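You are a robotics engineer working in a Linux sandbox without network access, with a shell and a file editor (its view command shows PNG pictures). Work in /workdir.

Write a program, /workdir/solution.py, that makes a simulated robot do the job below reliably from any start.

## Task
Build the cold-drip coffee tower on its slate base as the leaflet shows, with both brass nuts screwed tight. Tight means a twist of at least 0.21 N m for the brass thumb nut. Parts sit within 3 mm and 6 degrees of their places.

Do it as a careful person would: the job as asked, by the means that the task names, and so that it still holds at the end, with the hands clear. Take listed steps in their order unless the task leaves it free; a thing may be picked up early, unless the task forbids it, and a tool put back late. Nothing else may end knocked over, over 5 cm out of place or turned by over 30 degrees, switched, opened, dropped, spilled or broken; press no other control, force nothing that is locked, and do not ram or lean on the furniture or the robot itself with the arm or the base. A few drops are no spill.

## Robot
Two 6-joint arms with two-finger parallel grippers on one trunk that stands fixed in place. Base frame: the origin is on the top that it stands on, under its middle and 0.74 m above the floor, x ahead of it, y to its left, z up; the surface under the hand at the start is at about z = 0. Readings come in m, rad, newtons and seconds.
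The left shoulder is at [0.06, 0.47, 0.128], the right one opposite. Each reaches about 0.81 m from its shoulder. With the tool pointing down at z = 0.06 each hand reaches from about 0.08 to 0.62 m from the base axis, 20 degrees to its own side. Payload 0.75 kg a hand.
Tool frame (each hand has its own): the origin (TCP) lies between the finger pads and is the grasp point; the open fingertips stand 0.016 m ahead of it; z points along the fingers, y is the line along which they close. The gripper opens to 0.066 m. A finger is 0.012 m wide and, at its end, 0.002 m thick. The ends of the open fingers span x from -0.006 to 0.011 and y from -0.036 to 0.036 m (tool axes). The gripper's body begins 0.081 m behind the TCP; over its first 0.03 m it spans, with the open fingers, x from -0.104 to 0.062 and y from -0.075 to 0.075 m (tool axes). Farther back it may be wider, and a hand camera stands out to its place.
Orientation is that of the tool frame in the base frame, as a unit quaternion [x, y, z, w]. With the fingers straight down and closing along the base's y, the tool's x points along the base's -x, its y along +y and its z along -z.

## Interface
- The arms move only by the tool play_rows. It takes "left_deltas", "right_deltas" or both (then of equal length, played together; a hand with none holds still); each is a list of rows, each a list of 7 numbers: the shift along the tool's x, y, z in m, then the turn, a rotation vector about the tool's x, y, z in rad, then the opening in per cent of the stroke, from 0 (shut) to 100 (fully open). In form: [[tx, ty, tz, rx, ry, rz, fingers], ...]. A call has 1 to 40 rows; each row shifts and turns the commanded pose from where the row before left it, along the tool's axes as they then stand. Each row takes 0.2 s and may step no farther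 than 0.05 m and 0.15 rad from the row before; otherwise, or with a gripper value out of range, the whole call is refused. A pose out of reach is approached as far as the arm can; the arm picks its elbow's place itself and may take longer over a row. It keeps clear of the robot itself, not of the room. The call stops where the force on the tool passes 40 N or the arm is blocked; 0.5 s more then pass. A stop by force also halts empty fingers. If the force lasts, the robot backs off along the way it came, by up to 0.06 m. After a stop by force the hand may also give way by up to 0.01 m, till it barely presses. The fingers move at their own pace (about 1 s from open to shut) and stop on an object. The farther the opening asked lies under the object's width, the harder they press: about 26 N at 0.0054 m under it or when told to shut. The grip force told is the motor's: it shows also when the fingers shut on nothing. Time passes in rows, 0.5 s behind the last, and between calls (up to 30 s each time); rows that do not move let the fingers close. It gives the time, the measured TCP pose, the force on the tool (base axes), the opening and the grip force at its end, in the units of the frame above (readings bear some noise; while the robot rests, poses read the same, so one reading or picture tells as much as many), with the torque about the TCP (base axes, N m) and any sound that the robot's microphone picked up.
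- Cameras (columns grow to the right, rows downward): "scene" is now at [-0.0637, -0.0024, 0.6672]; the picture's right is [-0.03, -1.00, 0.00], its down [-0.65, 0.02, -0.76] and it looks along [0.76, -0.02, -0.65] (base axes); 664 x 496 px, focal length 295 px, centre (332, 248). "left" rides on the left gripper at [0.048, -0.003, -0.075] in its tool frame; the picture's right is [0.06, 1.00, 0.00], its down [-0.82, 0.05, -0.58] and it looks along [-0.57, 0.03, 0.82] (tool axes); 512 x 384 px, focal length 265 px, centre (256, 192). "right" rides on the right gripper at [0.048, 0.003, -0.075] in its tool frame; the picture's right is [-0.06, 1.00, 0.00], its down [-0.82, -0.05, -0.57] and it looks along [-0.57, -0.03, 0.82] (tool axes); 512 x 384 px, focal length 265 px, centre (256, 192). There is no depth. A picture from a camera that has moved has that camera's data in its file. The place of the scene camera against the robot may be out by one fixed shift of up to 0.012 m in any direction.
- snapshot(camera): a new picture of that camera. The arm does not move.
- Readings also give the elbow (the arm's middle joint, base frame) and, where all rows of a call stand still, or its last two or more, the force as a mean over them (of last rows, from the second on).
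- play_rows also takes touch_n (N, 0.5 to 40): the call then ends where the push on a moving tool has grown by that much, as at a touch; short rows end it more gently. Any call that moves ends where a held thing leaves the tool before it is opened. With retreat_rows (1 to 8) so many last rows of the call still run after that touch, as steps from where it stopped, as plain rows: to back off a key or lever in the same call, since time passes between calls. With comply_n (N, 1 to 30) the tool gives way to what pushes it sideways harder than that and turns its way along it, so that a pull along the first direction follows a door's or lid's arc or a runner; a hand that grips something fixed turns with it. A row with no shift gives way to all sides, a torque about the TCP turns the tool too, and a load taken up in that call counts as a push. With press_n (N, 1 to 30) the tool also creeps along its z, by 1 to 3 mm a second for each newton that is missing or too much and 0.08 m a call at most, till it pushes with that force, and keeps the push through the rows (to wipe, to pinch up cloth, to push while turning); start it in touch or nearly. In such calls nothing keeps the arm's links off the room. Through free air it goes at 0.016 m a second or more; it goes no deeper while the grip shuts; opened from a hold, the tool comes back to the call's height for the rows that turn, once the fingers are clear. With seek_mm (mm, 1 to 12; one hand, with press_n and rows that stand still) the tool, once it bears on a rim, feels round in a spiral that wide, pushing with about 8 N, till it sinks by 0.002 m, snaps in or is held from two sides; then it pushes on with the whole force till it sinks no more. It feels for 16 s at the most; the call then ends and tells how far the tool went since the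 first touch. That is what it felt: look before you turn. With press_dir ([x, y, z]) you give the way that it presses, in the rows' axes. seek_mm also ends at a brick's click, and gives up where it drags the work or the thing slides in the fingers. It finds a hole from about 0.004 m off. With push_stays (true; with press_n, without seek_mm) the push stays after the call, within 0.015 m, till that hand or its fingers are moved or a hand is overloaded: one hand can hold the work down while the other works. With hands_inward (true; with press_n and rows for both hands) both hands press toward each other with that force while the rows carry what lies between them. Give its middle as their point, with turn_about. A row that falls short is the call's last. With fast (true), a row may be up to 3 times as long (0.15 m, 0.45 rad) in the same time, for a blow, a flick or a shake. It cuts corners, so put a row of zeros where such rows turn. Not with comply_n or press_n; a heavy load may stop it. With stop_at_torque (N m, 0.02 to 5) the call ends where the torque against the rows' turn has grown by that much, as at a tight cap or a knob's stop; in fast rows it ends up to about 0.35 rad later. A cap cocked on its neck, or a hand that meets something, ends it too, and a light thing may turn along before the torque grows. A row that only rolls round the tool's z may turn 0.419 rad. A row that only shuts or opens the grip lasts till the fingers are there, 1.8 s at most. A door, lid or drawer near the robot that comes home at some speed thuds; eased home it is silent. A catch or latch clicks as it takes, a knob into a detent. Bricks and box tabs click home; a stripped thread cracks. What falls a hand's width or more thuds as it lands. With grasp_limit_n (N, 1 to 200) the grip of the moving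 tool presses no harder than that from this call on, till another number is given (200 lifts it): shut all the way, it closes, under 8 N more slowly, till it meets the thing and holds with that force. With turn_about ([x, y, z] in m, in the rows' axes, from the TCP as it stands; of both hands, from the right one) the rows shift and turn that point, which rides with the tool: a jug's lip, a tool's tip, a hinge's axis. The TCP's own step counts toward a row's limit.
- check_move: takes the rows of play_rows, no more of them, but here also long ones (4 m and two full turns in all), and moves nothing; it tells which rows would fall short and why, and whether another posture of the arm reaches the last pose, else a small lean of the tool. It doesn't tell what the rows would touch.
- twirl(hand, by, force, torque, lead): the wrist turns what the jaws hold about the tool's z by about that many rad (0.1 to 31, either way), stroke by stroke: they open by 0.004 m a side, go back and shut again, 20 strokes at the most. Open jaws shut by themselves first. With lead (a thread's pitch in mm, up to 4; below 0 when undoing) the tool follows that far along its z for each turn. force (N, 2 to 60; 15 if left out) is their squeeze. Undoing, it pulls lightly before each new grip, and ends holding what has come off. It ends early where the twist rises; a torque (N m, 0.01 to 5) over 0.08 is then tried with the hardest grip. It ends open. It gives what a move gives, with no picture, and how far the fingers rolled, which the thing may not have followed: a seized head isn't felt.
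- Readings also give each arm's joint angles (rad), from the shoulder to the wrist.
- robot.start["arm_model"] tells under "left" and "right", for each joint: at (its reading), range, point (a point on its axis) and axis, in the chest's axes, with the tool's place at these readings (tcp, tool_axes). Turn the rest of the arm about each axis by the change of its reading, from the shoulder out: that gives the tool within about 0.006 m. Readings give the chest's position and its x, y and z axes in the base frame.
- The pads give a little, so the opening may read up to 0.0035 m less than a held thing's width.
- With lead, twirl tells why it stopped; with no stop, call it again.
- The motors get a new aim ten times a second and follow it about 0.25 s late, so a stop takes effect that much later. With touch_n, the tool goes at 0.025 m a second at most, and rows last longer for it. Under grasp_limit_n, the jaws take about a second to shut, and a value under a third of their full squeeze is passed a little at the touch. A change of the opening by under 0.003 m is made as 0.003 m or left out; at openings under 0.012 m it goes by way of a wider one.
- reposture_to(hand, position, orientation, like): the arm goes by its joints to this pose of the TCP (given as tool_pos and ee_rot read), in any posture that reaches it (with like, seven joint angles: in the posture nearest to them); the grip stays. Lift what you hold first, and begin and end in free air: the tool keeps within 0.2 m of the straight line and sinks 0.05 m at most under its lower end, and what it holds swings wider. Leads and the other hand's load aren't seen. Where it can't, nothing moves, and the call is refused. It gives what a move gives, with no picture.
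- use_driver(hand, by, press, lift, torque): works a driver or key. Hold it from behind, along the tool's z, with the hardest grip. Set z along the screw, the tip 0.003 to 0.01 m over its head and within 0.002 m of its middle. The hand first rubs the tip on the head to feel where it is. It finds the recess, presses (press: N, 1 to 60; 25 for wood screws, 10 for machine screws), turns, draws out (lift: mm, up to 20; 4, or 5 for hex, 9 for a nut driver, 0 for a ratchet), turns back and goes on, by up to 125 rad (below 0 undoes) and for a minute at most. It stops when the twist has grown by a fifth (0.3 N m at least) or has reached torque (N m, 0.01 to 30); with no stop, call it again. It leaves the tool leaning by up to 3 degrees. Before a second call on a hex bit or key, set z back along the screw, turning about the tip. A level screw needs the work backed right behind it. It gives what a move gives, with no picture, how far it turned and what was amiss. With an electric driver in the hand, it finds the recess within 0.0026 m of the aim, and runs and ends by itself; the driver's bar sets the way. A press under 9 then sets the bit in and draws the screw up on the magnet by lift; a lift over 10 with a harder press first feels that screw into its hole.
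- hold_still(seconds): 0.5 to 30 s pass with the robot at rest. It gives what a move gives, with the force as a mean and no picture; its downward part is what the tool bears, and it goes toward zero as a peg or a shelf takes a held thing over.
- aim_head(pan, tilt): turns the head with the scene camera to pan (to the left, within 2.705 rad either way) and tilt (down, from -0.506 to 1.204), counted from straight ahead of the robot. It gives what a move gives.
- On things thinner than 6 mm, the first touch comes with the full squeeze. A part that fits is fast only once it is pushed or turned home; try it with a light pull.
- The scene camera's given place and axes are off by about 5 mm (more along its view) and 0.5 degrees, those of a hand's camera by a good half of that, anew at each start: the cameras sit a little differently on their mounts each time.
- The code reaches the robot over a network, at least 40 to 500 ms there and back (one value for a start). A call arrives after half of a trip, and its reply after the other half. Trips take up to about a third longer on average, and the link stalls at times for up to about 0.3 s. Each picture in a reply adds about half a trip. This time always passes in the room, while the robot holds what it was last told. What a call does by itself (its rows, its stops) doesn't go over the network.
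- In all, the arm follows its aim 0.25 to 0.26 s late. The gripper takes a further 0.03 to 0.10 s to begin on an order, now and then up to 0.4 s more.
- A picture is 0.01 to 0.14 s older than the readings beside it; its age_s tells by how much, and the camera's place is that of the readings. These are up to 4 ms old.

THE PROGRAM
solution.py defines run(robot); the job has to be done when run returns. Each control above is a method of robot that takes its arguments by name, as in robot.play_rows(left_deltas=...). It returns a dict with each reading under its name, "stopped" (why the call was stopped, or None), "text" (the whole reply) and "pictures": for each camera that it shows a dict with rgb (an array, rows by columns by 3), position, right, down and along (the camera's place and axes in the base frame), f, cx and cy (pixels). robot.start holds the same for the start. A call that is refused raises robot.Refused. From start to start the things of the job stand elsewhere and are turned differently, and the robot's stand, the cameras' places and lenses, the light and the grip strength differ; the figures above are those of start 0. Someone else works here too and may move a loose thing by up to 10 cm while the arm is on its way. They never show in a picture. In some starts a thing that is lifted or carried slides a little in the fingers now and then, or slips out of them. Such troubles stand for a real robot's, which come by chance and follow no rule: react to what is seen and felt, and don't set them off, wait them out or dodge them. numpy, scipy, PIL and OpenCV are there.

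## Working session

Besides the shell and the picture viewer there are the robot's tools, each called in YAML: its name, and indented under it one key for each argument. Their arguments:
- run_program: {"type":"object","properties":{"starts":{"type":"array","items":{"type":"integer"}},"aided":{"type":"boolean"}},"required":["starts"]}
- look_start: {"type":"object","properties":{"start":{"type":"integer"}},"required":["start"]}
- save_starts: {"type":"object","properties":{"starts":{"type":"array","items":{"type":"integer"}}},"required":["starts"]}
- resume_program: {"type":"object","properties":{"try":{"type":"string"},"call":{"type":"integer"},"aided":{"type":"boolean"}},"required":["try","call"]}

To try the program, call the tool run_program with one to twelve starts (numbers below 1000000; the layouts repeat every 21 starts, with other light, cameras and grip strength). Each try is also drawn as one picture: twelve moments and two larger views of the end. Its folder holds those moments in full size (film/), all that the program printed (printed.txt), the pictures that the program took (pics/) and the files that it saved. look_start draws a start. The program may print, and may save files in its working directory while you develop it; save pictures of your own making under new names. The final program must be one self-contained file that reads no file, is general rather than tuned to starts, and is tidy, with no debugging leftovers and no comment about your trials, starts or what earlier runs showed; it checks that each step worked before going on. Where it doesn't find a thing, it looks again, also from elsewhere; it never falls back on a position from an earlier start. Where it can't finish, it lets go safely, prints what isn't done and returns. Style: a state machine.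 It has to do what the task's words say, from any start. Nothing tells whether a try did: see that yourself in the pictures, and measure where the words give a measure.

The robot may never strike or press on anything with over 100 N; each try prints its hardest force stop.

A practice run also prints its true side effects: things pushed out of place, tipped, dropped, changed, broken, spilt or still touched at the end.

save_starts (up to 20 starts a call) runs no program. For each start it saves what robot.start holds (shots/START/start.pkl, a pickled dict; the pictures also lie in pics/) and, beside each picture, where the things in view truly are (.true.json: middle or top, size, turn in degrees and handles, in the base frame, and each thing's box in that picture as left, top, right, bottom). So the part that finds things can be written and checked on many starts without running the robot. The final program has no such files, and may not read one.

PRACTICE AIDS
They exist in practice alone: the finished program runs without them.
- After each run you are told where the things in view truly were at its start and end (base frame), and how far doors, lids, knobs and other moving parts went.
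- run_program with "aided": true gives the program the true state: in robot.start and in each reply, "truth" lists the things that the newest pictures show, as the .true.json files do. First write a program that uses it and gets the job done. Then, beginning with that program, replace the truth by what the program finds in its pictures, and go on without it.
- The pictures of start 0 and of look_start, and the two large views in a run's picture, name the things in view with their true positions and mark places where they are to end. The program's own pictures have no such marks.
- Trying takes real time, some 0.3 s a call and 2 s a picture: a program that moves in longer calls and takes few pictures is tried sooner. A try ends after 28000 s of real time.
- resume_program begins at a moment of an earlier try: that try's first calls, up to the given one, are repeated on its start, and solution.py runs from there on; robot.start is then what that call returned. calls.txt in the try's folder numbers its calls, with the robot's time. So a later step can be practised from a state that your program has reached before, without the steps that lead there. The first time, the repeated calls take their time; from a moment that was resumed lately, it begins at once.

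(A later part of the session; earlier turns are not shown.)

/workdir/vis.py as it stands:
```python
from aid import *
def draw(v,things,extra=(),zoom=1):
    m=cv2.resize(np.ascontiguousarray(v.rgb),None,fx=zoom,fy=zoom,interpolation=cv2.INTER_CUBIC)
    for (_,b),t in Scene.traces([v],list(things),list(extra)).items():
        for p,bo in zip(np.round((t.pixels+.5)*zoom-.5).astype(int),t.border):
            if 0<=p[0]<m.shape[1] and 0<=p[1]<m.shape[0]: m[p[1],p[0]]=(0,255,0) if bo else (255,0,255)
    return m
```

```bash
cd /workdir && cat src/47_siting.py src/50_bench.py
```

```text
# ---------------------------------------------------------------- where to build: both arms must reach the tower's top

AT_SITE = 10 * MM
SOCKET, PIVOT = np.array([(POST_X, 0, 0), (125, 0, 0)]) * MM


def apart(pose, site):
    """How far a socket of the base lies from its place at a site."""
    return min(max(norm(carry(pose, end * SOCKET) - carry(site, flip * end * SOCKET)) for end in (1, -1)) for flip in (1, -1))


def towed(pose, end, goal):
    """The base's poses while it is drawn by the socket at one end, in an arc, till that end lies as at the goal.

    The base follows like a trailer with its axle at the other end's pivot.
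    """
    hitch, target = carry(pose, end * SOCKET), carry(goal, end * SOCKET)
    for _ in range(3):
        axle, course = carry(pose, -end * PIVOT), []
        first = heading(hitch - axle), norm(hitch - axle)
        last = first[0] + wrap(heading(target - axle) - first[0]), norm(target - axle)
        arc = np.linspace(first, last, int(norm(target - hitch) / (4 * MM)) + 2)
        for point in [axle + compass(angle) * radius for angle, radius in arc]:
            course.append(frame(point, rot_z(heading(end * (point - axle)))) @ frame(-end * SOCKET))
            axle = carry(course[-1], -end * PIVOT)
        target = target + 0.8 * (carry(goal, end * PIVOT) - carry(course[-1], end * PIVOT))
    return course


class Siting:
    """Weighs sites for the base, and finds how to walk it there end by end."""
    ROUNDS = (((0, 1, 4, 8), 14), ((9, 10), 8), ((2, 3), 8))  # the steps to weigh, and how many sites to keep then

    def __init__(self, arms, others):
        self.arms, self.others = arms, others
        points = np.vstack([carry(thing.pose, thing.solid.skin(8 * MM)) for thing in others])
        self.kerbs = points[(points[:, 2] < 30 * MM) & (np.abs(points[:, 1]) < 0.35)]
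        self.planners, left = [], list(others)
        for step in STEPS:
            part = next((thing for thing in left if thing.kind is step.kind), None)
            left = [thing for thing in left if thing is not part]
            self.planners.append(part and Planner(arms, part, left))
        self.sites = []
        for x, yaw in product((0.41, 0.43, 0.45, 0.47, 0.5), (12, 20, 30, 60, 68, 76, 85)):
            row = [frame((x, y, 0), rot_z(yaw * DEG)) for y in np.arange(-0.15, 0.16, 0.015)]
            site = max(row, key=lambda site: min(self.gap(site), 25 * MM) - 0.15 * abs(site[1, 3]))
            self.sites += [(0.0, site)] * int(self.gap(site) > 8 * MM)
        for numbers, kept in self.ROUNDS:
            self.sites = best([(worth + self.worth(site, numbers), site) for worth, site in self.sites], kept)

    def gap(self, site):
        return BASE.distance(carry(inverse(site), self.kerbs)).min()

    def worth(self, site, numbers):
        """The less, the harder these steps would be at a site."""
        tower, cost = [Thing(KINDS["base"], site)] + [Thing(step.kind, site @ step.home) for step in STEPS], 0.0
        for number in numbers:
            planner, part, built = self.planners[number], tower[number + 1], tower[:number + 1]
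            if part.kind.name == "nut":
                cost += 6 / (0.12 + best_stroke(self.arms, part.pose[:3, 3] + UP * NUT_TRAVEL / 2, self.others + built)[0])
            elif planner:
                way = planner.transfer(planner.part, Place(part.kind, part.pose, part.kind.sink, built), 12)
                cost += way.cost + 0.6 * max(0, way.cost - 7) ** 2 if way.taking else 30
        return -cost

    def legs(self, pose, goal, end, more):
        """The cost of the whole walk and the socket's course, for each leg that it may begin with."""
        for share in (1, 0.7, 0.4)[:1 + more]:
            stages = towed(pose, end, nudged(pose, step_between(pose, goal) * share))
            course = [carry(stage, end * SOCKET) + UP * BASE_TOP * MM for stage in stages]
            if len(course) > 5 and cdist(course, list(SHOULDERS.values())).max(0).min() < 0.72:
                cost = 1 + len(course) / 20 + 8 * np.exp(-min(map(self.gap, stages[:0:-3])) / (8 * MM))
                rests = self.legs(stages[-1], goal, -end, more - 1) if more and apart(stages[-1], goal) > AT_SITE else []
                yield cost + min([1.5 * (apart(stages[-1], goal) / AT_SITE) ** 2] + [rest for rest, _ in rests]), course

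    def hitches(self, course):
        """Visits that put the shut fingertips over the start of a course and can follow it."""
        for room, aside in product([Room(arm, self.others, 0) for arm in self.arms], (0, -25, 25)):
            axes = tool_axes(heading(course[len(course) // 2] - SHOULDERS[room.arm.side]) + aside * DEG, 40 * DEG)
            poses = [frame(point + UP * 4 * MM, axes) @ frame(-TIP) for point in course]
            stages = [(pose, lambda room=room: room) for pose in (poses[0], backed(poses[0]), *poses[::-4])]
            yield Visit(room.arm, Hold(None, 0, slack=0), poses[0], stages)

    def next_leg(self, pose, margin):
        """A visit and a course toward a site that is worth that much more than this pose, or None."""
        least = sum(self.worth(pose, numbers) for numbers, _ in self.ROUNDS) + margin
        walks = [(worth - 0.4 * cost, course) for worth, site in self.sites if worth > least
                 for turned_by, end in product(KINDS["base"].turns, (1, -1))
                 for cost, course in self.legs(pose, site @ turned_by, end, 2) if cost < 22 and worth - 0.4 * cost > least]
        options = ((cheapest(self.hitches(course), 4), course) for _, course in best(walks, len(walks)))
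        return next((option for option in options if option[0]), None)


# ---------------------------------------------------------------- the bench: what stands where, and looking

def polar(side, bearing, radius, height, lean, roll):
    """A tool pose given from a shoulder, angles in degrees."""
    point = SHOULDERS[side] * (1, 1, 0) + compass(bearing * DEG) * radius + UP * height
    return frame(point, tool_axes(bearing * DEG, lean * DEG, roll * DEG))


PARKED = {"left": (40, 0.3, 0.32, 0, 0), "right": (-40, 0.3, 0.32, 0, 0)}
SURVEY = {"left": [(-25, 0.5, 0.29, 40, 160), (-40, 0.56, 0.29, 55, 160), (-10, 0.26, 0.29, 55, 160),
                   (10, 0.34, 0.29, 10, 90), (10, 0.26, 0.29, 10, 90), (-10, 0.26, 0.29, -10, 0)],
          "right": [(25, 0.46, 0.29, 40, -160), (0, 0.42, 0.29, 10, -90), (-10, 0.26, 0.29, 10, -90),
                    (30, 0.34, 0.31, 0, 0)]}
REGIONS = [(0.5, 0.25), (0.55, 0), (0.5, -0.3), (0.4, 0.45), (0.25, 0.3), (0.35, 0), (0.25, -0.35)]


class Bench:
    """The robot and the things: those whose places are known, those built into the tower and those lost from sight."""

    def __init__(self, robot):
        self.robot, self.scene = robot, Scene()
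        self.arms = [Arm(robot, side, self.scene) for side in SHOULDERS]
        self.things, self.built, self.lost = [], [], []
        self.losses = Counter()
        self.head = self.base = None

    def add(self, thing, doubt):
        self.things.append(self.scene.add(thing, doubt))

    def lose(self, thing):
        self.scene.put(thing, None, thing.pose, spread(0, 0))
        self.things.remove(thing)
        self.lost.append(thing)
        self.losses[thing.kind] += 1

    def besides(self, *some):
        return [thing for thing in self.things if thing not in some]

    def loose(self, kind):
        return [thing for thing in self.besides(*self.built) if thing.kind is kind]

    def missing(self):
        return list((Counter(step.kind for step in STEPS) - Counter(thing.kind for thing in self.things)).elements())

    def landmarks(self):
        return [thing for thing in self.besides(*(arm.load for arm in self.arms))
                if thing in self.built or not thing.kind.round and thing.kind.name != "leaflet"]

    def other(self, arm):
        return self.arms[arm is self.arms[0]]

    def room(self, arm):
        load = arm.load and (arm.load.solid, inverse(arm.pose) @ arm.load.pose)
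        return Room(arm, self.besides(arm.load) + self.other(arm).limbs(), max(arm.width, arm.opening), load)

    def move(self, arm, pose):
        goal = arm.solve(pose)
        route = goal is not None and self.room(arm).route(goal)
        if not route:
            raise Setback(f"there is no free way for the {arm.side} arm")
        arm.follow(route)

    def park(self, arm):
        pose = polar(arm.side, *PARKED[arm.side])
        if norm(step_between(arm.pose, pose)[:3]) > 50 * MM:
            self.move(arm, pose)

    def travel(self, arm, pose):
        """Parks the other arm and brings this one to a pose, its jaws open unless it has a load."""
        self.park(self.other(arm))
        arm.opening = 0 if arm.load else FULL_OPEN
        self.move(arm, pose)

    def limbs_in(self, view):
        return [limb for arm in self.arms for limb in arm.limbs() if limb is not view.camera.parent]

    def fit(self, view, bodies, **options):
        others = [body for body in self.things + self.limbs_in(view) if body not in bodies]
        return {body: trace for (_, body), trace in self.scene.fit([view], bodies, others, **options).items()}

    def fit_widely(self, view, bodies, guesses, **options):
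        """Fits from several guesses, keeps the best fit and returns its support."""
        before, outcomes = self.scene.memory(), []
        for guess in range(guesses):
            self.scene.recall(before)
            traces = self.fit(view, bodies, guess=guess, reaches=(12, 7, 4, 2), **options).values()
            outcomes.append((support(traces), self.scene.memory()))
        share, memory = best(outcomes)[0]
        self.scene.recall(memory)
        return share

    def steady(self):
        """Lets each built part lie anywhere within its play again, whatever earlier pictures made of it."""
        for part, step in zip(self.built, STEPS):
            self.scene.put(part, self.base, self.base.pose @ step.home, step.play)

    def register(self, arm, view, unsure=None):
        """Ties the hand's place to the landmarks, but for one that may have moved. If they misfit, all is doubted."""
        marks = [thing for thing in self.landmarks() if thing is not unsure]
        self.steady()
        self.fit(view, list(arm.fingers.values()))
        before = self.scene.memory()
        traces = self.fit(view, marks).values()
        if any(trace.length > 150 and trace.support < 0.45 for trace in traces):
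            plain = self.scene.memory()
            self.scene.recall(before)
            arm.unsettle(3)
            for mark in set(marks) - set(self.built):
                self.scene.loosen(mark, mark.kind.doubt(3))
            if self.fit_widely(view, marks, 5, slide=16) < support(traces) + 0.06:
                self.scene.recall(plain)

    def frozen(self, view):
        """A copy of the view with its camera and the arms fixed where they stand now."""
        limbs, view = self.limbs_in(view), copy(view)
        view.camera = Body(None, view.camera.pose)
        view.screens = [(limb.solid, inverse(view.camera.pose) @ limb.pose) for limb in limbs]
        return view

    def audit(self, view, spot):
        """Gives up for lost what should show plainly near a spot and does not."""
        view = self.frozen(view)
        for thing in self.besides(*self.built, *(arm.load for arm in self.arms)):
            if not (thing.kind.sink or thing is self.base) or norm(thing.centre - spot) > thing.solid.radius + 0.11:
                continue
            search = Search([view], self.besides(thing))
            skin = carry(thing.pose, thing.solid.skin(6 * MM))
            upper = skin[skin[:, 2] > thing.centre[2]]
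            plain = len(search.sights(view, upper)[0]) > 0.6 * len(upper)
            if plain and search.judged(thing)[0] < 0.25 / (1 + self.losses[thing.kind] / 2):
                self.lose(thing)
        if self.lost:
            raise Setback(f"the {self.lost[0].kind.name} is not where it was")

    def overview(self):
        if not self.head:
            self.robot.aim_head(pan=0.12, tilt=0.85)
        picture = self.robot.snapshot(camera="scene")["pictures"]["scene"]
        self.head = self.head or self.scene.add(Body(None, camera_pose(picture)), spread(12, 0.6))
        return View(picture, self.head)

    def survey(self):
        """Finds the big things from the head, calibrates the arms on them and returns the views."""
        self.things = [Search([self.overview()], []).sweep(KINDS["leaflet"])[1]]
        for arm in self.arms:
            self.park(arm)
            self.scene.loosen(arm.shoulder, spread((12, 12, 0), 0))
        self.things, view = [], self.overview()
        for name in GROUNDS:
            share, thing = Search([view], self.things).sweep(KINDS[name])
            self.add(thing, spread((6, 6, 0), (0, 0, 1.5)) * (name != "base"))
        leaflet, base = self.things[:2]
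        self.scene.fit([view], self.things)
        views = [self.calibrate(arm, count, leaflet) for arm in self.arms for count in range(len(SURVEY[arm.side]))]
        view.camera, self.base = Body(None, self.head.pose), base
        return [view, *views]

    def calibrate(self, arm, count, leaflet):
        self.travel(arm, polar(arm.side, *SURVEY[arm.side][count]))
        view = arm.view()
        if count:
            arm.unsettle(2 / count ** 2)
            self.register(arm, view)
        else:
            self.fit(view, list(arm.fingers.values()), slide=20, reaches=(10, 6, 4, 2))
            self.fit_widely(view, self.landmarks(), 9, slide=45, rolls=range(-12, 13, 2))
        self.fit(view, [leaflet])
        return self.frozen(view)

    def vantage(self, rooms, point, distance, dullness):
        """The visit in one of these rooms that sees a point best. Dullness rates the direction from there to the camera."""
        around = [thing for thing in self.things if not thing.covers(point)]
        around += [limb for arm in self.arms if arm.load for limb in arm.limbs()]

        def drawback(visit):
            eye = carry(visit.pose, visit.arm.camera.local[:3, 3])
            hidden = not len(unhidden(point[None] - eye, [(body.solid, shifted(body.pose, -eye)) for body in around]))
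            return dullness(unit(eye - point)) + 5 * hidden + stride(visit.arm.angles, visit.path[0])

        return cheapest([visit for room in rooms for visit in viewpoints(room, point, distance)], extra=drawback)

    def look_at(self, point, distance, count):
        """Views of a point from that many sides."""
        rooms = [Room(arm, self.things + self.lost, FULL_OPEN) for arm in self.arms if not arm.load]
        views = []

        def dullness(side):
            alike = sum(np.exp(-(angle_between(side, view.camera.pose[:3, 3] - point) / 0.7) ** 2) for view in views)
            return 4 * (angle_between(side, UP) - 40 * DEG) ** 2 + 4 * alike

        for _ in range(count):
            visit = self.vantage(rooms, point, distance, dullness)
            if visit:
                self.travel(visit.arm, visit.pose)
                view = visit.arm.view()
                self.register(visit.arm, view)
                views.append(self.frozen(view))
        return views

    def post_lookout(self, arm, point):
        """Brings the other hand to where it sees this one's load from the side, and returns its arm if it gets there."""
        lookout, across = self.other(arm), arm.pose[:3, 1]
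        room = self.room(lookout)
        room.margins += 20 * MM
        visit = self.vantage([room], point, 0.24, lambda side: 8 * (1 - abs(side @ across)) + 6 * (side[2] - 0.35) ** 2)
        route = visit and self.room(lookout).route(visit.path[0])
        if not route:
            return None
        lookout.follow(route)
        return lookout

    def spot(self, views, thorough):
        """Adds the missing parts that show in these views, the doubtful and the toppled ones after a closer look."""
        for merit, thing in best(Search(views, self.things).parts(self.missing(), thorough), len(STEPS)):
            toppled = thing.kind.round and thing.pose[2, 2] < 0.95
            if Search.FAINT < merit and (merit < Search.SURE or toppled):
                close = Search(self.look_at(thing.centre, 0.24, 2), self.things)
                merit, thing = close.examine(thing.kind, thing.centre, thing.yaw, thorough)
            if merit > Search.LIKELY:
                self.add(thing, thing.kind.doubt(2))

    def recover_base(self):
        for arm in self.arms:
            self.park(arm)
        _, found = Search([self.frozen(self.overview())], self.besides(*self.built)).sweep(self.base.kind)
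        yaw = self.base.yaw + wrap(found.yaw - self.base.yaw, np.pi)
        self.scene.put(self.base, None, frame(found.pose[:3, 3], rot_z(yaw)), self.base.kind.doubt(4))
        self.lost.remove(self.base)
        self.things.append(self.base)
        self.look_at(self.base.centre, 0.35, 2)

    def recover_part(self, part):
        """Looks for a lost part where it was, and on the table round there."""
        views = self.look_at(part.centre, 0.27, 3)
        self.lost.remove(part)
        merit, found = Search(views, self.things).near(part)
        if merit > Search.LIKELY:
            self.add(found, part.kind.doubt(1.5))
        elif part.centre[2] > 0.08:
            views += self.look_at(part.centre * (1, 1, 0.1), 0.35, 3)
        self.spot(views + [self.frozen(self.overview())], False)

    def hunt(self, kind):
        """Looks over the table, region by region, till no part of a kind is missing."""
        for x, y in REGIONS:
            if kind in self.missing():
                views = self.look_at(np.array([x, y, 0.02]), 0.35, 3) + [self.frozen(self.overview())]
                self.spot(views, False)
                self.spot(views, True)
```

```bash
cd /workdir && cat src/60_skills.py src/70_machine.py
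```

```text
# ---------------------------------------------------------------- handling things

class Workshop(Bench):
    """Takes, puts and drags."""

    def approach(self, thing, visit):
        """Brings the open jaws round a thing, looking twice on the way."""
        arm, local = visit.arm, inverse(thing.pose) @ visit.pose
        self.travel(arm, backed(visit.pose))
        view = arm.view()
        self.scene.loosen(thing, thing.kind.doubt(1.5))
        self.register(arm, view, thing)
        self.audit(view, thing.centre)
        self.fit(view, [thing], slide=12, reaches=(8, 4, 2))
        arm.glide(backed(thing.pose @ local, 30 * MM))
        self.fit(arm.view(), [thing])
        arm.opening = visit.hold.opening
        for back, within in ((14 * MM, 1.5 * MM), (0, 0.8 * MM)):
            arm.glide(backed(thing.pose @ local, back), 5 * MM)
            arm.settle(backed(thing.pose @ local, back), within=within)

    @staticmethod
    def shut(arm, thing, hold):
        arm.grip(0)
        if not -5 * MM < arm.width - hold.width < 2 * MM:
            raise Setback(f"the jaws missed the {thing.kind.name}")

    def take(self, part, taking):
        arm = taking.arm
        self.approach(part, taking)
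        self.shut(arm, part, taking.hold)
        held = inverse(arm.pose) @ part.pose
        held[1, 3] -= carry(held, (inverse(held) @ frame(PAD))[:3, 3] * part.kind.spine)[1]
        arm.load = part
        self.lay_in_hand(arm, arm.pose @ held)
        arm.glide(shifted(arm.pose, UP * LIFT), 6 * MM)
        self.check_load(arm)

    def lay_in_hand(self, arm, pose):
        """Takes the load to lie at about this pose, give or take what the pads allow."""
        self.scene.put(arm.grasp, arm.tool, arm.pose @ frame(PAD), spread((1.2, 0.5, 1.2), (1.5, 3.5, 1)))
        self.scene.put(arm.load, arm.grasp, pose, spread(0, 0))

    def check_load(self, arm, lookout=None):
        """Looks how the load lies and where the hand is, also through a lookout's camera. Returns the hand's view."""
        view = arm.view()
        self.fit_load(arm, view)
        self.register(arm, view)
        if lookout:
            side_view = lookout.view()
            self.jostle()
            self.register(lookout, side_view)
            self.fit_load(arm, side_view)
        return view

    def fit_load(self, arm, view):
        """Takes the load to lie about as it did, unless it fits clearly better as slipped."""
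        part, before, outcomes = arm.load, self.scene.memory(), []
        for handicap, passes, pose in ((0, 1, arm.pose @ frame(PAD) @ part.local), (0.11, 2, self.slipped(arm, view))):
            self.scene.recall(before)
            for _ in range(passes):
                self.lay_in_hand(arm, pose)
                trace = self.fit(view, [part], reaches=(12, 7, 4, 2))[part]
                pose = part.pose
            outcomes.append((support([trace]) - handicap, self.scene.memory()))
        self.scene.recall(best(outcomes)[0][1])

    def slipped(self, arm, view):
        """The load's pose after the slide and the pivot between the pads that lay it best on the view's edges."""
        part, slides = arm.load, np.arange(-16, 17, 2) * MM
        poses = [arm.pose @ frame(PAD, rot_y(pivot * DEG)) @ frame(-PAD) @ inverse(arm.pose) @ part.pose
                 for pivot in range(-64, 65, 4)]
        search = Search([self.frozen(view)], self.besides(part))
        return best(search.tries(part.kind, poses, lattice(slides, [0], slides) @ arm.pose[:3, :3].T))[0][1].pose

    @staticmethod
    def hold_of(arm, slack):
        return Hold(inverse(arm.load.pose) @ arm.pose, arm.width + 1 * MM, slack=slack)

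    @staticmethod
    def seating(arm, place, near):
        """The tool pose, close to a given one, that has the load at its place."""
        held, pose = inverse(arm.pose) @ arm.load.pose, place.pose
        axes = (inverse(pose) @ near @ held)[:3, :3]
        spin = np.arctan2(axes[1, 0] - axes[0, 1], axes[0, 0] + axes[1, 1])
        if not place.kind.round:
            spin -= wrap(spin, 2 * np.pi / place.kind.folds)
        return pose @ frame(axes=rot_z(spin)) @ inverse(held)

    def put(self, place, putting):
        """Brings the load over a place, lets it down there, feeling round if it sticks, and leaves it."""
        arm, height, lookout = putting.arm, place.sink + 4 * MM, None
        hover = UP * (place.sink + HOVER)
        self.travel(arm, backed(shifted(putting.pose, hover)))
        self.audit(self.check_load(arm), place.centre)
        if norm(step_between(putting.pose, self.seating(arm, place, putting.pose)) / spread(8, 9)) > 1:
            raise Setback(f"the {place.kind.name} has shifted in the hand")
        arm.glide(shifted(self.seating(arm, place, putting.pose), hover))
        for attempt in range(8):
            if attempt == 1 and place.kind.name != "post":  # a post's flats lie truer on the pads than a camera tells
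                lookout = self.post_lookout(arm, place.pose[:3, 3] + hover)
            self.check_load(arm, lookout)
            aside = compass(2.4 * attempt) * 0.6 * MM * np.sqrt(max(0, attempt - 1))
            goal = shifted(self.seating(arm, place, putting.pose), aside)
            left = self.lower(arm, goal, height, place.sink)
            self.jostle()
            if left < min(place.sink / 2, 5 * MM):
                return self.leave(arm, place, putting.hold)
            height = min(left + 5 * MM, place.sink + 4 * MM)
            arm.glide(shifted(goal, UP * height), 3 * MM)
        arm.glide(shifted(goal, hover), 4 * MM)
        raise Setback(f"the {place.kind.name} does not go down")

    def lower(self, arm, goal, height, sink):
        """Lets the load down from a height over a tool pose till it rests, and returns the height that is left.

        A wrist that bears down gives way and lets the fingers creep forward, so the aim then draws back.
        """
        foot = carry(inverse(arm.pose) @ arm.load.pose, UP * arm.load.solid.corners[:, 2].min())
        arm.settle(shifted(goal, UP * height), foot, 0.9 * MM)
        left = wanted = -arm.miss(goal, foot)[2]
        stalls = 0
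        while stalls < (3 if left > 1.5 * MM else 1) and left > -3 * MM:
            wanted = min(wanted, left + 2 * MM) - (10 if 12 * MM < left < sink - 28 * MM else 5) * MM
            wanted = max(wanted, left - (6 if stalls == 2 else 10) * MM)
            pose = shifted(goal, UP * wanted + goal[:3, 2] * (0.4, 0.4, 0) * min(0, wanted - left * (stalls == 2)))
            if stalls == 2:
                self.rock(arm, pose, foot)
            else:
                arm.nudge(pose, foot, free=False)
            before, left = left, -arm.miss(goal, foot)[2]
            stalls = max(2 * (arm.press > 13), (stalls + 1) * (before - left < 1 * MM))
            if before - left > 3 * MM:
                arm.learn()
        return left

    @staticmethod
    def rock(arm, pose, foot):
        """Tilts and twists the load a little about its foot, round a tool pose, so that it cannot stay cocked."""
        angle = min(2.5 * DEG, 1 * MM / arm.load.solid.corners[:, 0].max())
        spins = [angle * np.sin(phase / 4) * (compass(phase) + UP * np.sin(1.5 * phase))
                 for phase in np.linspace(0, 4 * np.pi, 25)]
        arm.trace([nudged(pose @ frame(foot), np.r_[0, 0, 0, spin]) @ frame(-foot) for spin in spins])

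    def jostle(self):
        """Allows for the tower having been nudged."""
        self.scene.loosen(self.base, self.base.kind.doubt(1))

    def leave(self, arm, place, hold):
        """Lets go of the load, backs off and looks how it has come to rest."""
        part, arm.load = arm.load, None
        self.scene.put(part, place.parent, place.pose, part.kind.doubt(2))
        self.release(arm, hold.opening)
        view = arm.view()
        self.register(arm, view, part)
        if self.fit(view, [part])[part].support < 0.45:
            self.lose(part)
        return part

    def abandon(self, arm):
        """Lets the load down right where it is, till it rests on something, and lets go."""
        height = arm.load.centre[2]
        self.lower(arm, shifted(arm.pose, -UP * height), height, 0)
        self.lose(arm.load)
        arm.load = None
        self.release(arm, arm.width + 10 * MM)

    def release(self, arm, opening):
        arm.grip(opening)
        self.withdraw(arm, -arm.pose[:3, 2])

    @staticmethod
    def withdraw(arm, direction):
        """Goes straight out of close quarters, as far as the arm reaches."""
        for distance in np.linspace(LOOK_BACK, 10 * MM, 7):
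            path = arm.straight(arm.pose, shifted(arm.pose, direction * distance), 6 * MM)
            if path:
                return arm.follow(path)

    def drag(self, visit, course):
        """Sets the shut fingertips into a socket and draws the base along by it. It is then to be found anew."""
        arm, start = visit.arm, self.base.pose
        self.approach(self.base, visit)
        course = carry(self.base.pose @ inverse(start), course)
        self.lose(self.base)
        arm.nudge(shifted(arm.pose, -UP * 8 * MM), TIP, free=False)
        for _ in range(2):
            arm.shove(UP * 0, 9)
        self.tow(arm, course)
        arm.relax()
        self.withdraw(arm, UP)

    @staticmethod
    def tow(arm, course):
        """Takes the fingertips along a course. Where the waist is too weak, they work in and out, and the base creeps."""
        floor, side = carry(arm.pose, TIP)[2], 1
        for _ in range(len(course) + 12):
            tip = carry(arm.pose, TIP)
            ahead = (course - tip) * (1, 1, 0)
            nearest = np.linalg.norm(ahead, axis=1).argmin()
            if nearest == len(course) - 1 or norm(ahead[nearest]) > 22 * MM or abs(tip[2] - floor) > 3.3 * MM:
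                return
            outward = unit((tip - SHOULDERS[arm.side]) * (1, 1, 0))
            way = unit(ahead[min(nearest + 3, len(course) - 1)])
            if abs(arm.aim[0] - arm.angles[0]) > 0.8 * arm.WAIST_LEAD:
                side = -side if -side * ahead[nearest] @ outward > 4 * MM else side
                way += outward * (side - way @ outward)
            else:
                side = 1 if way @ outward > 0 else -1
            arm.shove(way * min(norm(ahead[-1]) + 5 * MM, 15 * MM), 7 + 2 * max(0, tip[2] - floor) / MM)

    def make_safe(self, arm):
        """After a setback: finds out whether a load is still there, and takes the hand out of close quarters."""
        part, arm.load = arm.load, None
        arm.grip(0 if part or arm.width < EMPTY else max(arm.opening, arm.width + 10 * MM))
        if part and arm.width < EMPTY:
            self.lose(part)
        else:
            arm.load = part
        if self.room(arm).gaps(arm.angles).min() < 10 * MM:
            self.withdraw(arm, UP if arm.load else -arm.pose[:3, 2])


class Spanner:
    """A hand that turns a nut on its post stroke by stroke, leaning round it."""

    def __init__(self, shop, nut, seat):
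        self.shop, self.nut, self.seat = shop, nut, seat
        self.span, self.visit = best_stroke(shop.arms, seat.pose[:3, 3] - UP * seat.thread / 2, shop.besides(nut))
        if self.span < 17 * DEG:
            raise Setback("there is no room to turn the nut")
        self.arm, self.strokes = self.visit.arm, 0
        self.offset = frame(UP * seat.thread / 2 - seat.centre) @ self.visit.pose

    def pose_at(self, angle):
        return frame(self.nut.centre, rot_z(-angle)) @ self.offset

    def follow_thread(self, angle):
        """Takes the nut to sit on its post, as much lower as that turn brings it."""
        depth = np.clip((self.seat.centre - self.nut.centre)[2] + NUT_PITCH * angle / (2 * np.pi), -MM, self.seat.thread)
        self.shop.scene.put(self.nut, self.shop.base, shifted(self.seat.pose, -UP * depth), spread((0.2, 0.2, 0.5), 0))

    def look(self):
        view = self.arm.view()
        self.shop.jostle()
        self.shop.register(self.arm, view)
        self.shop.fit(view, [self.nut])

    def swing(self, angle, step, drop=0.0, **options):
        """Swings the hand round the nut to an angle, and tells whether it got there."""
        now = self.span / 2 + wrap(heading(self.offset[:, 1]) - heading(self.arm.pose[:, 1]) - self.span / 2)
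        angles = np.linspace(now, angle, int(abs(angle - now) / step) + 2)[1:]
        return self.arm.trace([shifted(self.pose_at(a), -UP * drop) for a in angles], **options)

    def take_hold(self, angle):
        self.arm.grip(self.visit.hold.opening)
        self.swing(angle, 8 * DEG)
        self.arm.learn()
        if self.strokes % 4 == 0:
            self.look()
        self.strokes += 1
        self.arm.settle(self.pose_at(angle), PAD, 1.1 * MM)
        self.shop.shut(self.arm, self.nut, self.visit.hold)

    def run_down(self):
        """One long stroke, which ends where the nut resists. Tells whether it ran free."""
        self.take_hold(0)
        free = self.swing(self.span, 6 * DEG, 2 * MM, stop_at_torque=0.06)
        self.follow_thread(self.span * free)
        return free

    def tighten(self):
        """One short, slow stroke, till the jaws slip round the nut. Tells whether the nut bore the full twist."""
        self.take_hold(self.span - 16 * DEG)
        bore = not self.swing(self.span, 1 * DEG, stop_at_torque=TIGHT + 0.02)
        if bore:
            self.swing(self.span, 1 * DEG, stop_at_torque=0.35)
        return bore

    def screw_home(self):
        """Runs the nut down, tightens it and tells whether it is tight."""
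        self.shop.approach(self.nut, self.visit)
        self.follow_thread(0)
        borne = []
        while len(borne) < (9 if sum(borne) > 2 else 15):
            if self.strokes * self.span > 2 * np.pi * 1.7 * self.seat.thread / NUT_PITCH and not borne:
                raise Setback("the nut turns without getting tight")
            borne = [] if self.run_down() else borne + [self.tighten() for _ in range(3)]
        self.shop.release(self.arm, self.visit.hold.opening)
        self.look()
        return sum(borne) > 1


# ---------------------------------------------------------------- the state machine

State = enum.Enum("State", "DECIDE SURVEY SEARCH SITE HAUL PLAN TAKE PUT SET_DOWN SCREW ACCEPT RECOVER FINISH END")


class Job:
    """Each state is a method that returns the next state. A setback leads to RECOVER, too many of them to the finish."""
    PATIENCE = 14

    def __init__(self, robot):
        self.robot, self.shop = robot, Workshop(robot)
        self.siting = self.leg = self.way = None
        self.sited = False
        self.tries, self.shunned, self.flaws = 0, [], []

    def run(self):
        state = State.DECIDE
        while state is not State.END and self.tries < 2 * self.PATIENCE:
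            try:
                state = getattr(self, state.name.lower())()
            except (Setback, self.robot.Refused) as setback:
                print(f"{state.name}: {setback}")
                self.tries += 1
                state = State.RECOVER
        undone = [f"the {step.kind.name} is not in place" for step in STEPS[len(self.shop.built):]] + self.flaws
        print("Not done: " + "; ".join(undone) if undone else "The tower is built.")

    @property
    def seat(self):
        return Seat(self.shop.base, STEPS[len(self.shop.built)], self.shop.built)

    @property
    def carrier(self):
        return next((arm for arm in self.shop.arms if arm.load), None)

    def planner(self, part):
        return Planner(self.shop.arms, part, self.shop.things, self.shunned)

    def decide(self):
        if self.tries > self.PATIENCE or len(self.shop.built) == len(STEPS):
            return State.SET_DOWN if self.carrier and self.tries < self.PATIENCE + 5 else State.FINISH
        if not self.shop.base:
            return State.SURVEY
        if self.shop.lost:
            return State.SEARCH
        if self.carrier:
            return State.PUT
        return State.PLAN if self.sited else State.SITE

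    def survey(self):
        views = self.shop.survey()
        self.shop.spot(views, False)
        self.shop.spot(views, True)
        for kind in self.shop.missing():
            self.shop.hunt(kind)
        return State.DECIDE

    def search(self):
        if self.shop.base in self.shop.lost:
            self.shop.recover_base()
            self.sited = bool(self.shop.built)
        else:
            part, self.siting = self.shop.lost[0], None
            self.shop.recover_part(part)
            self.shop.hunt(part.kind)
        return State.DECIDE

    def site(self):
        """Weighs whether to haul the base to a better site. Its +x end is taken to be the one ahead or to the left."""
        shop, base = self.shop, self.shop.base
        base.local = frame(base.pose[:3, 3], rot_z(45 * DEG + wrap(base.yaw - 45 * DEG, np.pi)))
        self.siting = self.siting or Siting(shop.arms, shop.besides(base))
        self.leg = self.tries < self.PATIENCE - 3 and self.siting.next_leg(base.pose, 0.5 + 0.25 * self.tries)
        if self.leg:
            return State.HAUL
        self.sited, self.siting, self.tries = True, None, 0
        return State.DECIDE

    def haul(self):
        self.tries += 1
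        self.shop.drag(*self.leg)
        return State.DECIDE

    def plan(self):
        """Checks whether the next part is in its seat, and if not, how to bring it there."""
        seat = self.seat
        parts = self.shop.loose(seat.kind)
        for part in parts:
            if seat.has(part, (0, seat.thread)):
                self.way = Way(part=part, place=seat)
                return State.SCREW if seat.thread else State.ACCEPT
        if not parts:
            self.shop.hunt(seat.kind)
            self.tries += self.PATIENCE // 2
            return State.DECIDE
        ways = [self.planner(part).transfer(part, seat) for part in parts]
        if min(way.cost for way in ways) > 8:
            ways += [self.planner(part).relay(seat) for part in parts]
        ways = [way for way in ways if way.taking] or self.clearing_ways(parts[0])
        if not ways:
            raise Setback(f"there is no way to bring the {seat.kind.name}")
        self.way = min(ways, key=lambda way: way.cost)
        self.tries += 1
        return State.TAKE

    def clearing_ways(self, part):
        """A way to move the nearest neighbour that can be moved away from a part, if there is one."""
        shop = self.shop
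        near = [thing for thing in shop.besides(part, *shop.built)
                if thing.kind.sink and norm(thing.centre - part.centre) < 0.12]
        for thing in sorted(near, key=lambda thing: clearance(thing, [part])):
            step = next(step for step in reversed(STEPS) if step.kind is thing.kind)
            way = self.planner(thing).relay(Place(thing.kind, shop.base.pose @ step.local, thing.kind.sink), 0.12)
            if way.taking:
                return [way]
        return []

    def take(self):
        self.shunned.append(self.way.taking.pose)
        self.way.source = Place(self.way.part.kind, self.way.part.pose, 8 * MM)
        self.shop.take(self.way.part, self.way.taking)
        self.shunned.pop()
        self.way.puts = 0
        return State.PUT

    def put(self):
        arm, place = self.carrier, self.way.place
        hold = self.shop.hold_of(arm, self.way.taking.hold.slack)
        putting = cheapest(self.planner(arm.load).puttings(arm, hold, place), extra=lambda visit: visit.swinging(arm.angles))
        self.way.puts += 1
        if not putting or self.way.puts > 3:
            return State.SET_DOWN
        self.shunned.append(putting.pose)
        part = self.shop.put(place, putting)
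        self.shunned.pop()
        if isinstance(place, Seat) and part in self.shop.things and not place.has(part):
            self.shop.lose(part)
        return State.DECIDE

    def set_down(self):
        """Puts the load down on the table."""
        arm = self.carrier
        planner, hold = self.planner(arm.load), self.shop.hold_of(arm, Hold.slack)
        options = [(rest, cost, cheapest(planner.puttings(arm, hold, rest)))
                   for cost, rest in (*planner.rests(), (3.0, self.way.source))]
        options = [(-cost - putting.cost, (rest, putting)) for rest, cost, putting in options if putting]
        if not options:
            raise Setback(f"there is no room to set the {arm.load.kind.name} down")
        _, (rest, putting) = best(options)[0]
        self.shunned.append(putting.pose)
        self.shop.put(rest, putting)
        return State.DECIDE

    def screw(self):
        nut, seat = self.way.part, self.way.place
        tight = Spanner(self.shop, nut, seat).screw_home()
        if not seat.has(nut, (seat.thread, seat.thread)):
            raise Setback("the nut is stuck short of the shelf")
        if not tight:
            self.flaws.append(f"the jaws slipped on a nut before it bore {TIGHT} N m")
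        return State.ACCEPT

    def accept(self):
        self.shop.built.append(self.way.part)
        self.shop.steady()
        self.tries, self.shunned = 0, []
        print(f"The {self.way.part.kind.name} is in place.")
        return State.DECIDE

    def recover(self):
        for arm in self.shop.arms:
            self.shop.make_safe(arm)
        return State.DECIDE

    def finish(self):
        if self.carrier:
            self.shop.abandon(self.carrier)
        for arm in self.shop.arms:
            self.shop.park(arm)
        return State.END


def run(robot):
    Job(robot).run()
```

```bash
cd /workdir && cat ed.py && cat rp.py | head -60 && ls runs | tail -25 && ls runs/035_start32 | head; ls runs/035_start32/pics | head -8; awk 'length>120{print FILENAME": "FNR": "length}' src/*.py | wc -l; awk 'length>130{print FILENAME": "FNR": "length}' src/*.py; cat sv.py; python3 -m pyflakes --version
```

```text
import glob
def path(f): return glob.glob('/workdir/src/%s*'%f)[0] if f[0].isdigit() else f
def sub(f,*pairs):
    f=path(f); s=open(f).read()
    for a,b in zip(pairs[::2],pairs[1::2]):
        assert a in s,(f,a); s=s.replace(a,b)
    open(f,'w').write(s)
def between(f,a,b,new):
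    f=path(f); s=open(f).read(); i=s.index(a); j=s.index(b,i+1) if b else len(s); open(f,'w').write(s[:i]+new+s[j:])
# replay robot: feeds recorded replies to changed code
import os,sys; sys.path.insert(0,'/workdir'); os.makedirs('/tmp/rp',exist_ok=True)
from harness import *
from vis import draw
import glob
def record(run,s):
    d='/workdir/runs/%03d_start%d/'%(run,s); st,rec=pickle.load(open(d+'rec.pkl','rb')); P=iter(sorted(glob.glob(d+'pics/*.png'),key=lambda f:int(os.path.basename(f).split('_')[0]))[3:])
    for _,_,r in rec:
        for c,p in r['pictures'].items():
            f=next(P); assert c in f
            if p['rgb'] is None: p['rgb']=f
    return st,rec
def at_view(run,s,n):
    "bench, arm, view as they were when picture n was taken"
    rb=Replay(run,s); b=load(rb,'/workdir/runs/%03d_start%d/st/v%d.pkl'%(run,s,n)); _,k,r=rb.rec[H.calls-1]; arm=[a for a in b.arms if a.side==k['camera']][0]; rb.i=H.calls
    return b,arm,View(decode(r)['pictures'][arm.side],arm.camera)
def decode(r): return {**r,'pictures':{c:{**p,'rgb':cv2.imread(p['rgb'])[...,::-1] if isinstance(p['rgb'],str) else cv2.imdecode(p['rgb'],1)} for c,p in r['pictures'].items()}}
class Replay:
    class Refused(Exception): pass
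    def __init__(s,run,start,at=0): s.start,s.rec=record(run,start); s.i=at
    def snapshot(s,camera):
        while s.rec[s.i][0]!='snapshot' or s.rec[s.i][1]['camera']!=camera: s.i+=1
        s.i+=1; return decode(s.rec[s.i-1][2])
    def play_rows(s,**k):
        j=s.i
        while j<len(s.rec) and s.rec[j][0]!='snapshot': j+=1
        j-=1
        while s.rec[j][0]=='snapshot': j-=1
        return s.rec[j][2]
    aim_head=hold_still=play_rows
def surveyed(run,s):
    SEEN.clear(); H.calls=H.n=0; cwd=os.getcwd(); os.chdir('/tmp/rp')
    b=Bench(Spy(Replay(run,s))); H.bench=b; watch(); v=b.survey(); os.chdir(cwd); return b,v
031_start31
031_start33
031_start35
031_start39
032_start24
033_start24
034_start23
034_start25
034_start27
034_start28
034_start29
034_start43
034_start45
034_start56
034_start60
035_start30
035_start32
035_start34
035_start36
035_start37
035_start38
035_start40
035_start42
035_start49
035_start54
calls.txt
film
film.png
log.txt
o
pics
printed.txt
rec.pkl
solution.py
st
000_left.json
000_left.png
000_right.json
000_right.png
000_scene.json
000_scene.png
002_scene.json
002_scene.png
23
# offline: replay surveys with extra calibration errors: python3 sv.py "[(run,start)]" draws
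from rp import *
import harness
out=[]
f=Bench.calibrate
def cal(b,arm,count,leaflet):
    if count==0 and K[0]:
        g=np.random.default_rng(K[0]+(arm.side=='left')*100+K[1]*7); arm.joints.correct(g.standard_normal(6)*np.array([.7,.4,.4,2,1.5,2])*DEG); arm.shoulder.correct(g.standard_normal(6)*spread((10,10,4),(.3,.3,0)))
    t=time.time(); v=f(b,arm,count,leaflet); tr=Scene.traces([v],b.landmarks(),b.things+list(arm.fingers.values()))
    out.append('%d%s'%(100*min([t.support for t in tr.values() if t.length>150]),'*'*(time.time()-t>1.5))); return v
Bench.calibrate=cal; K=[0,0]
harness.overlay=lambda *a:None
Bench.travel=lambda b,arm,pose:arm.read(b.robot.play_rows()); Bench.park=lambda b,arm:arm.read(b.robot.play_rows())
sw=Search.sweep; C={}
def sweep(s,k):
    key=(K[1],k.name,len(s.known),H.n)
    if key not in C: C[key]=sw(s,k)
    return C[key][0],Thing(k,C[key][1].pose)
Search.sweep=sweep
for run,s in eval(sys.argv[1]):
    for k in range(int(sys.argv[2])):
        K[:]=k,run*100+s; out.clear(); b,v=surveyed(run,s); print(run,s,k,*out,'|',b.arms[0].shoulder.local[:3,3]*1e3,b.arms[1].shoulder.local[:3,3]*1e3,flush=True)
python3.13: No module named pyflakes
```

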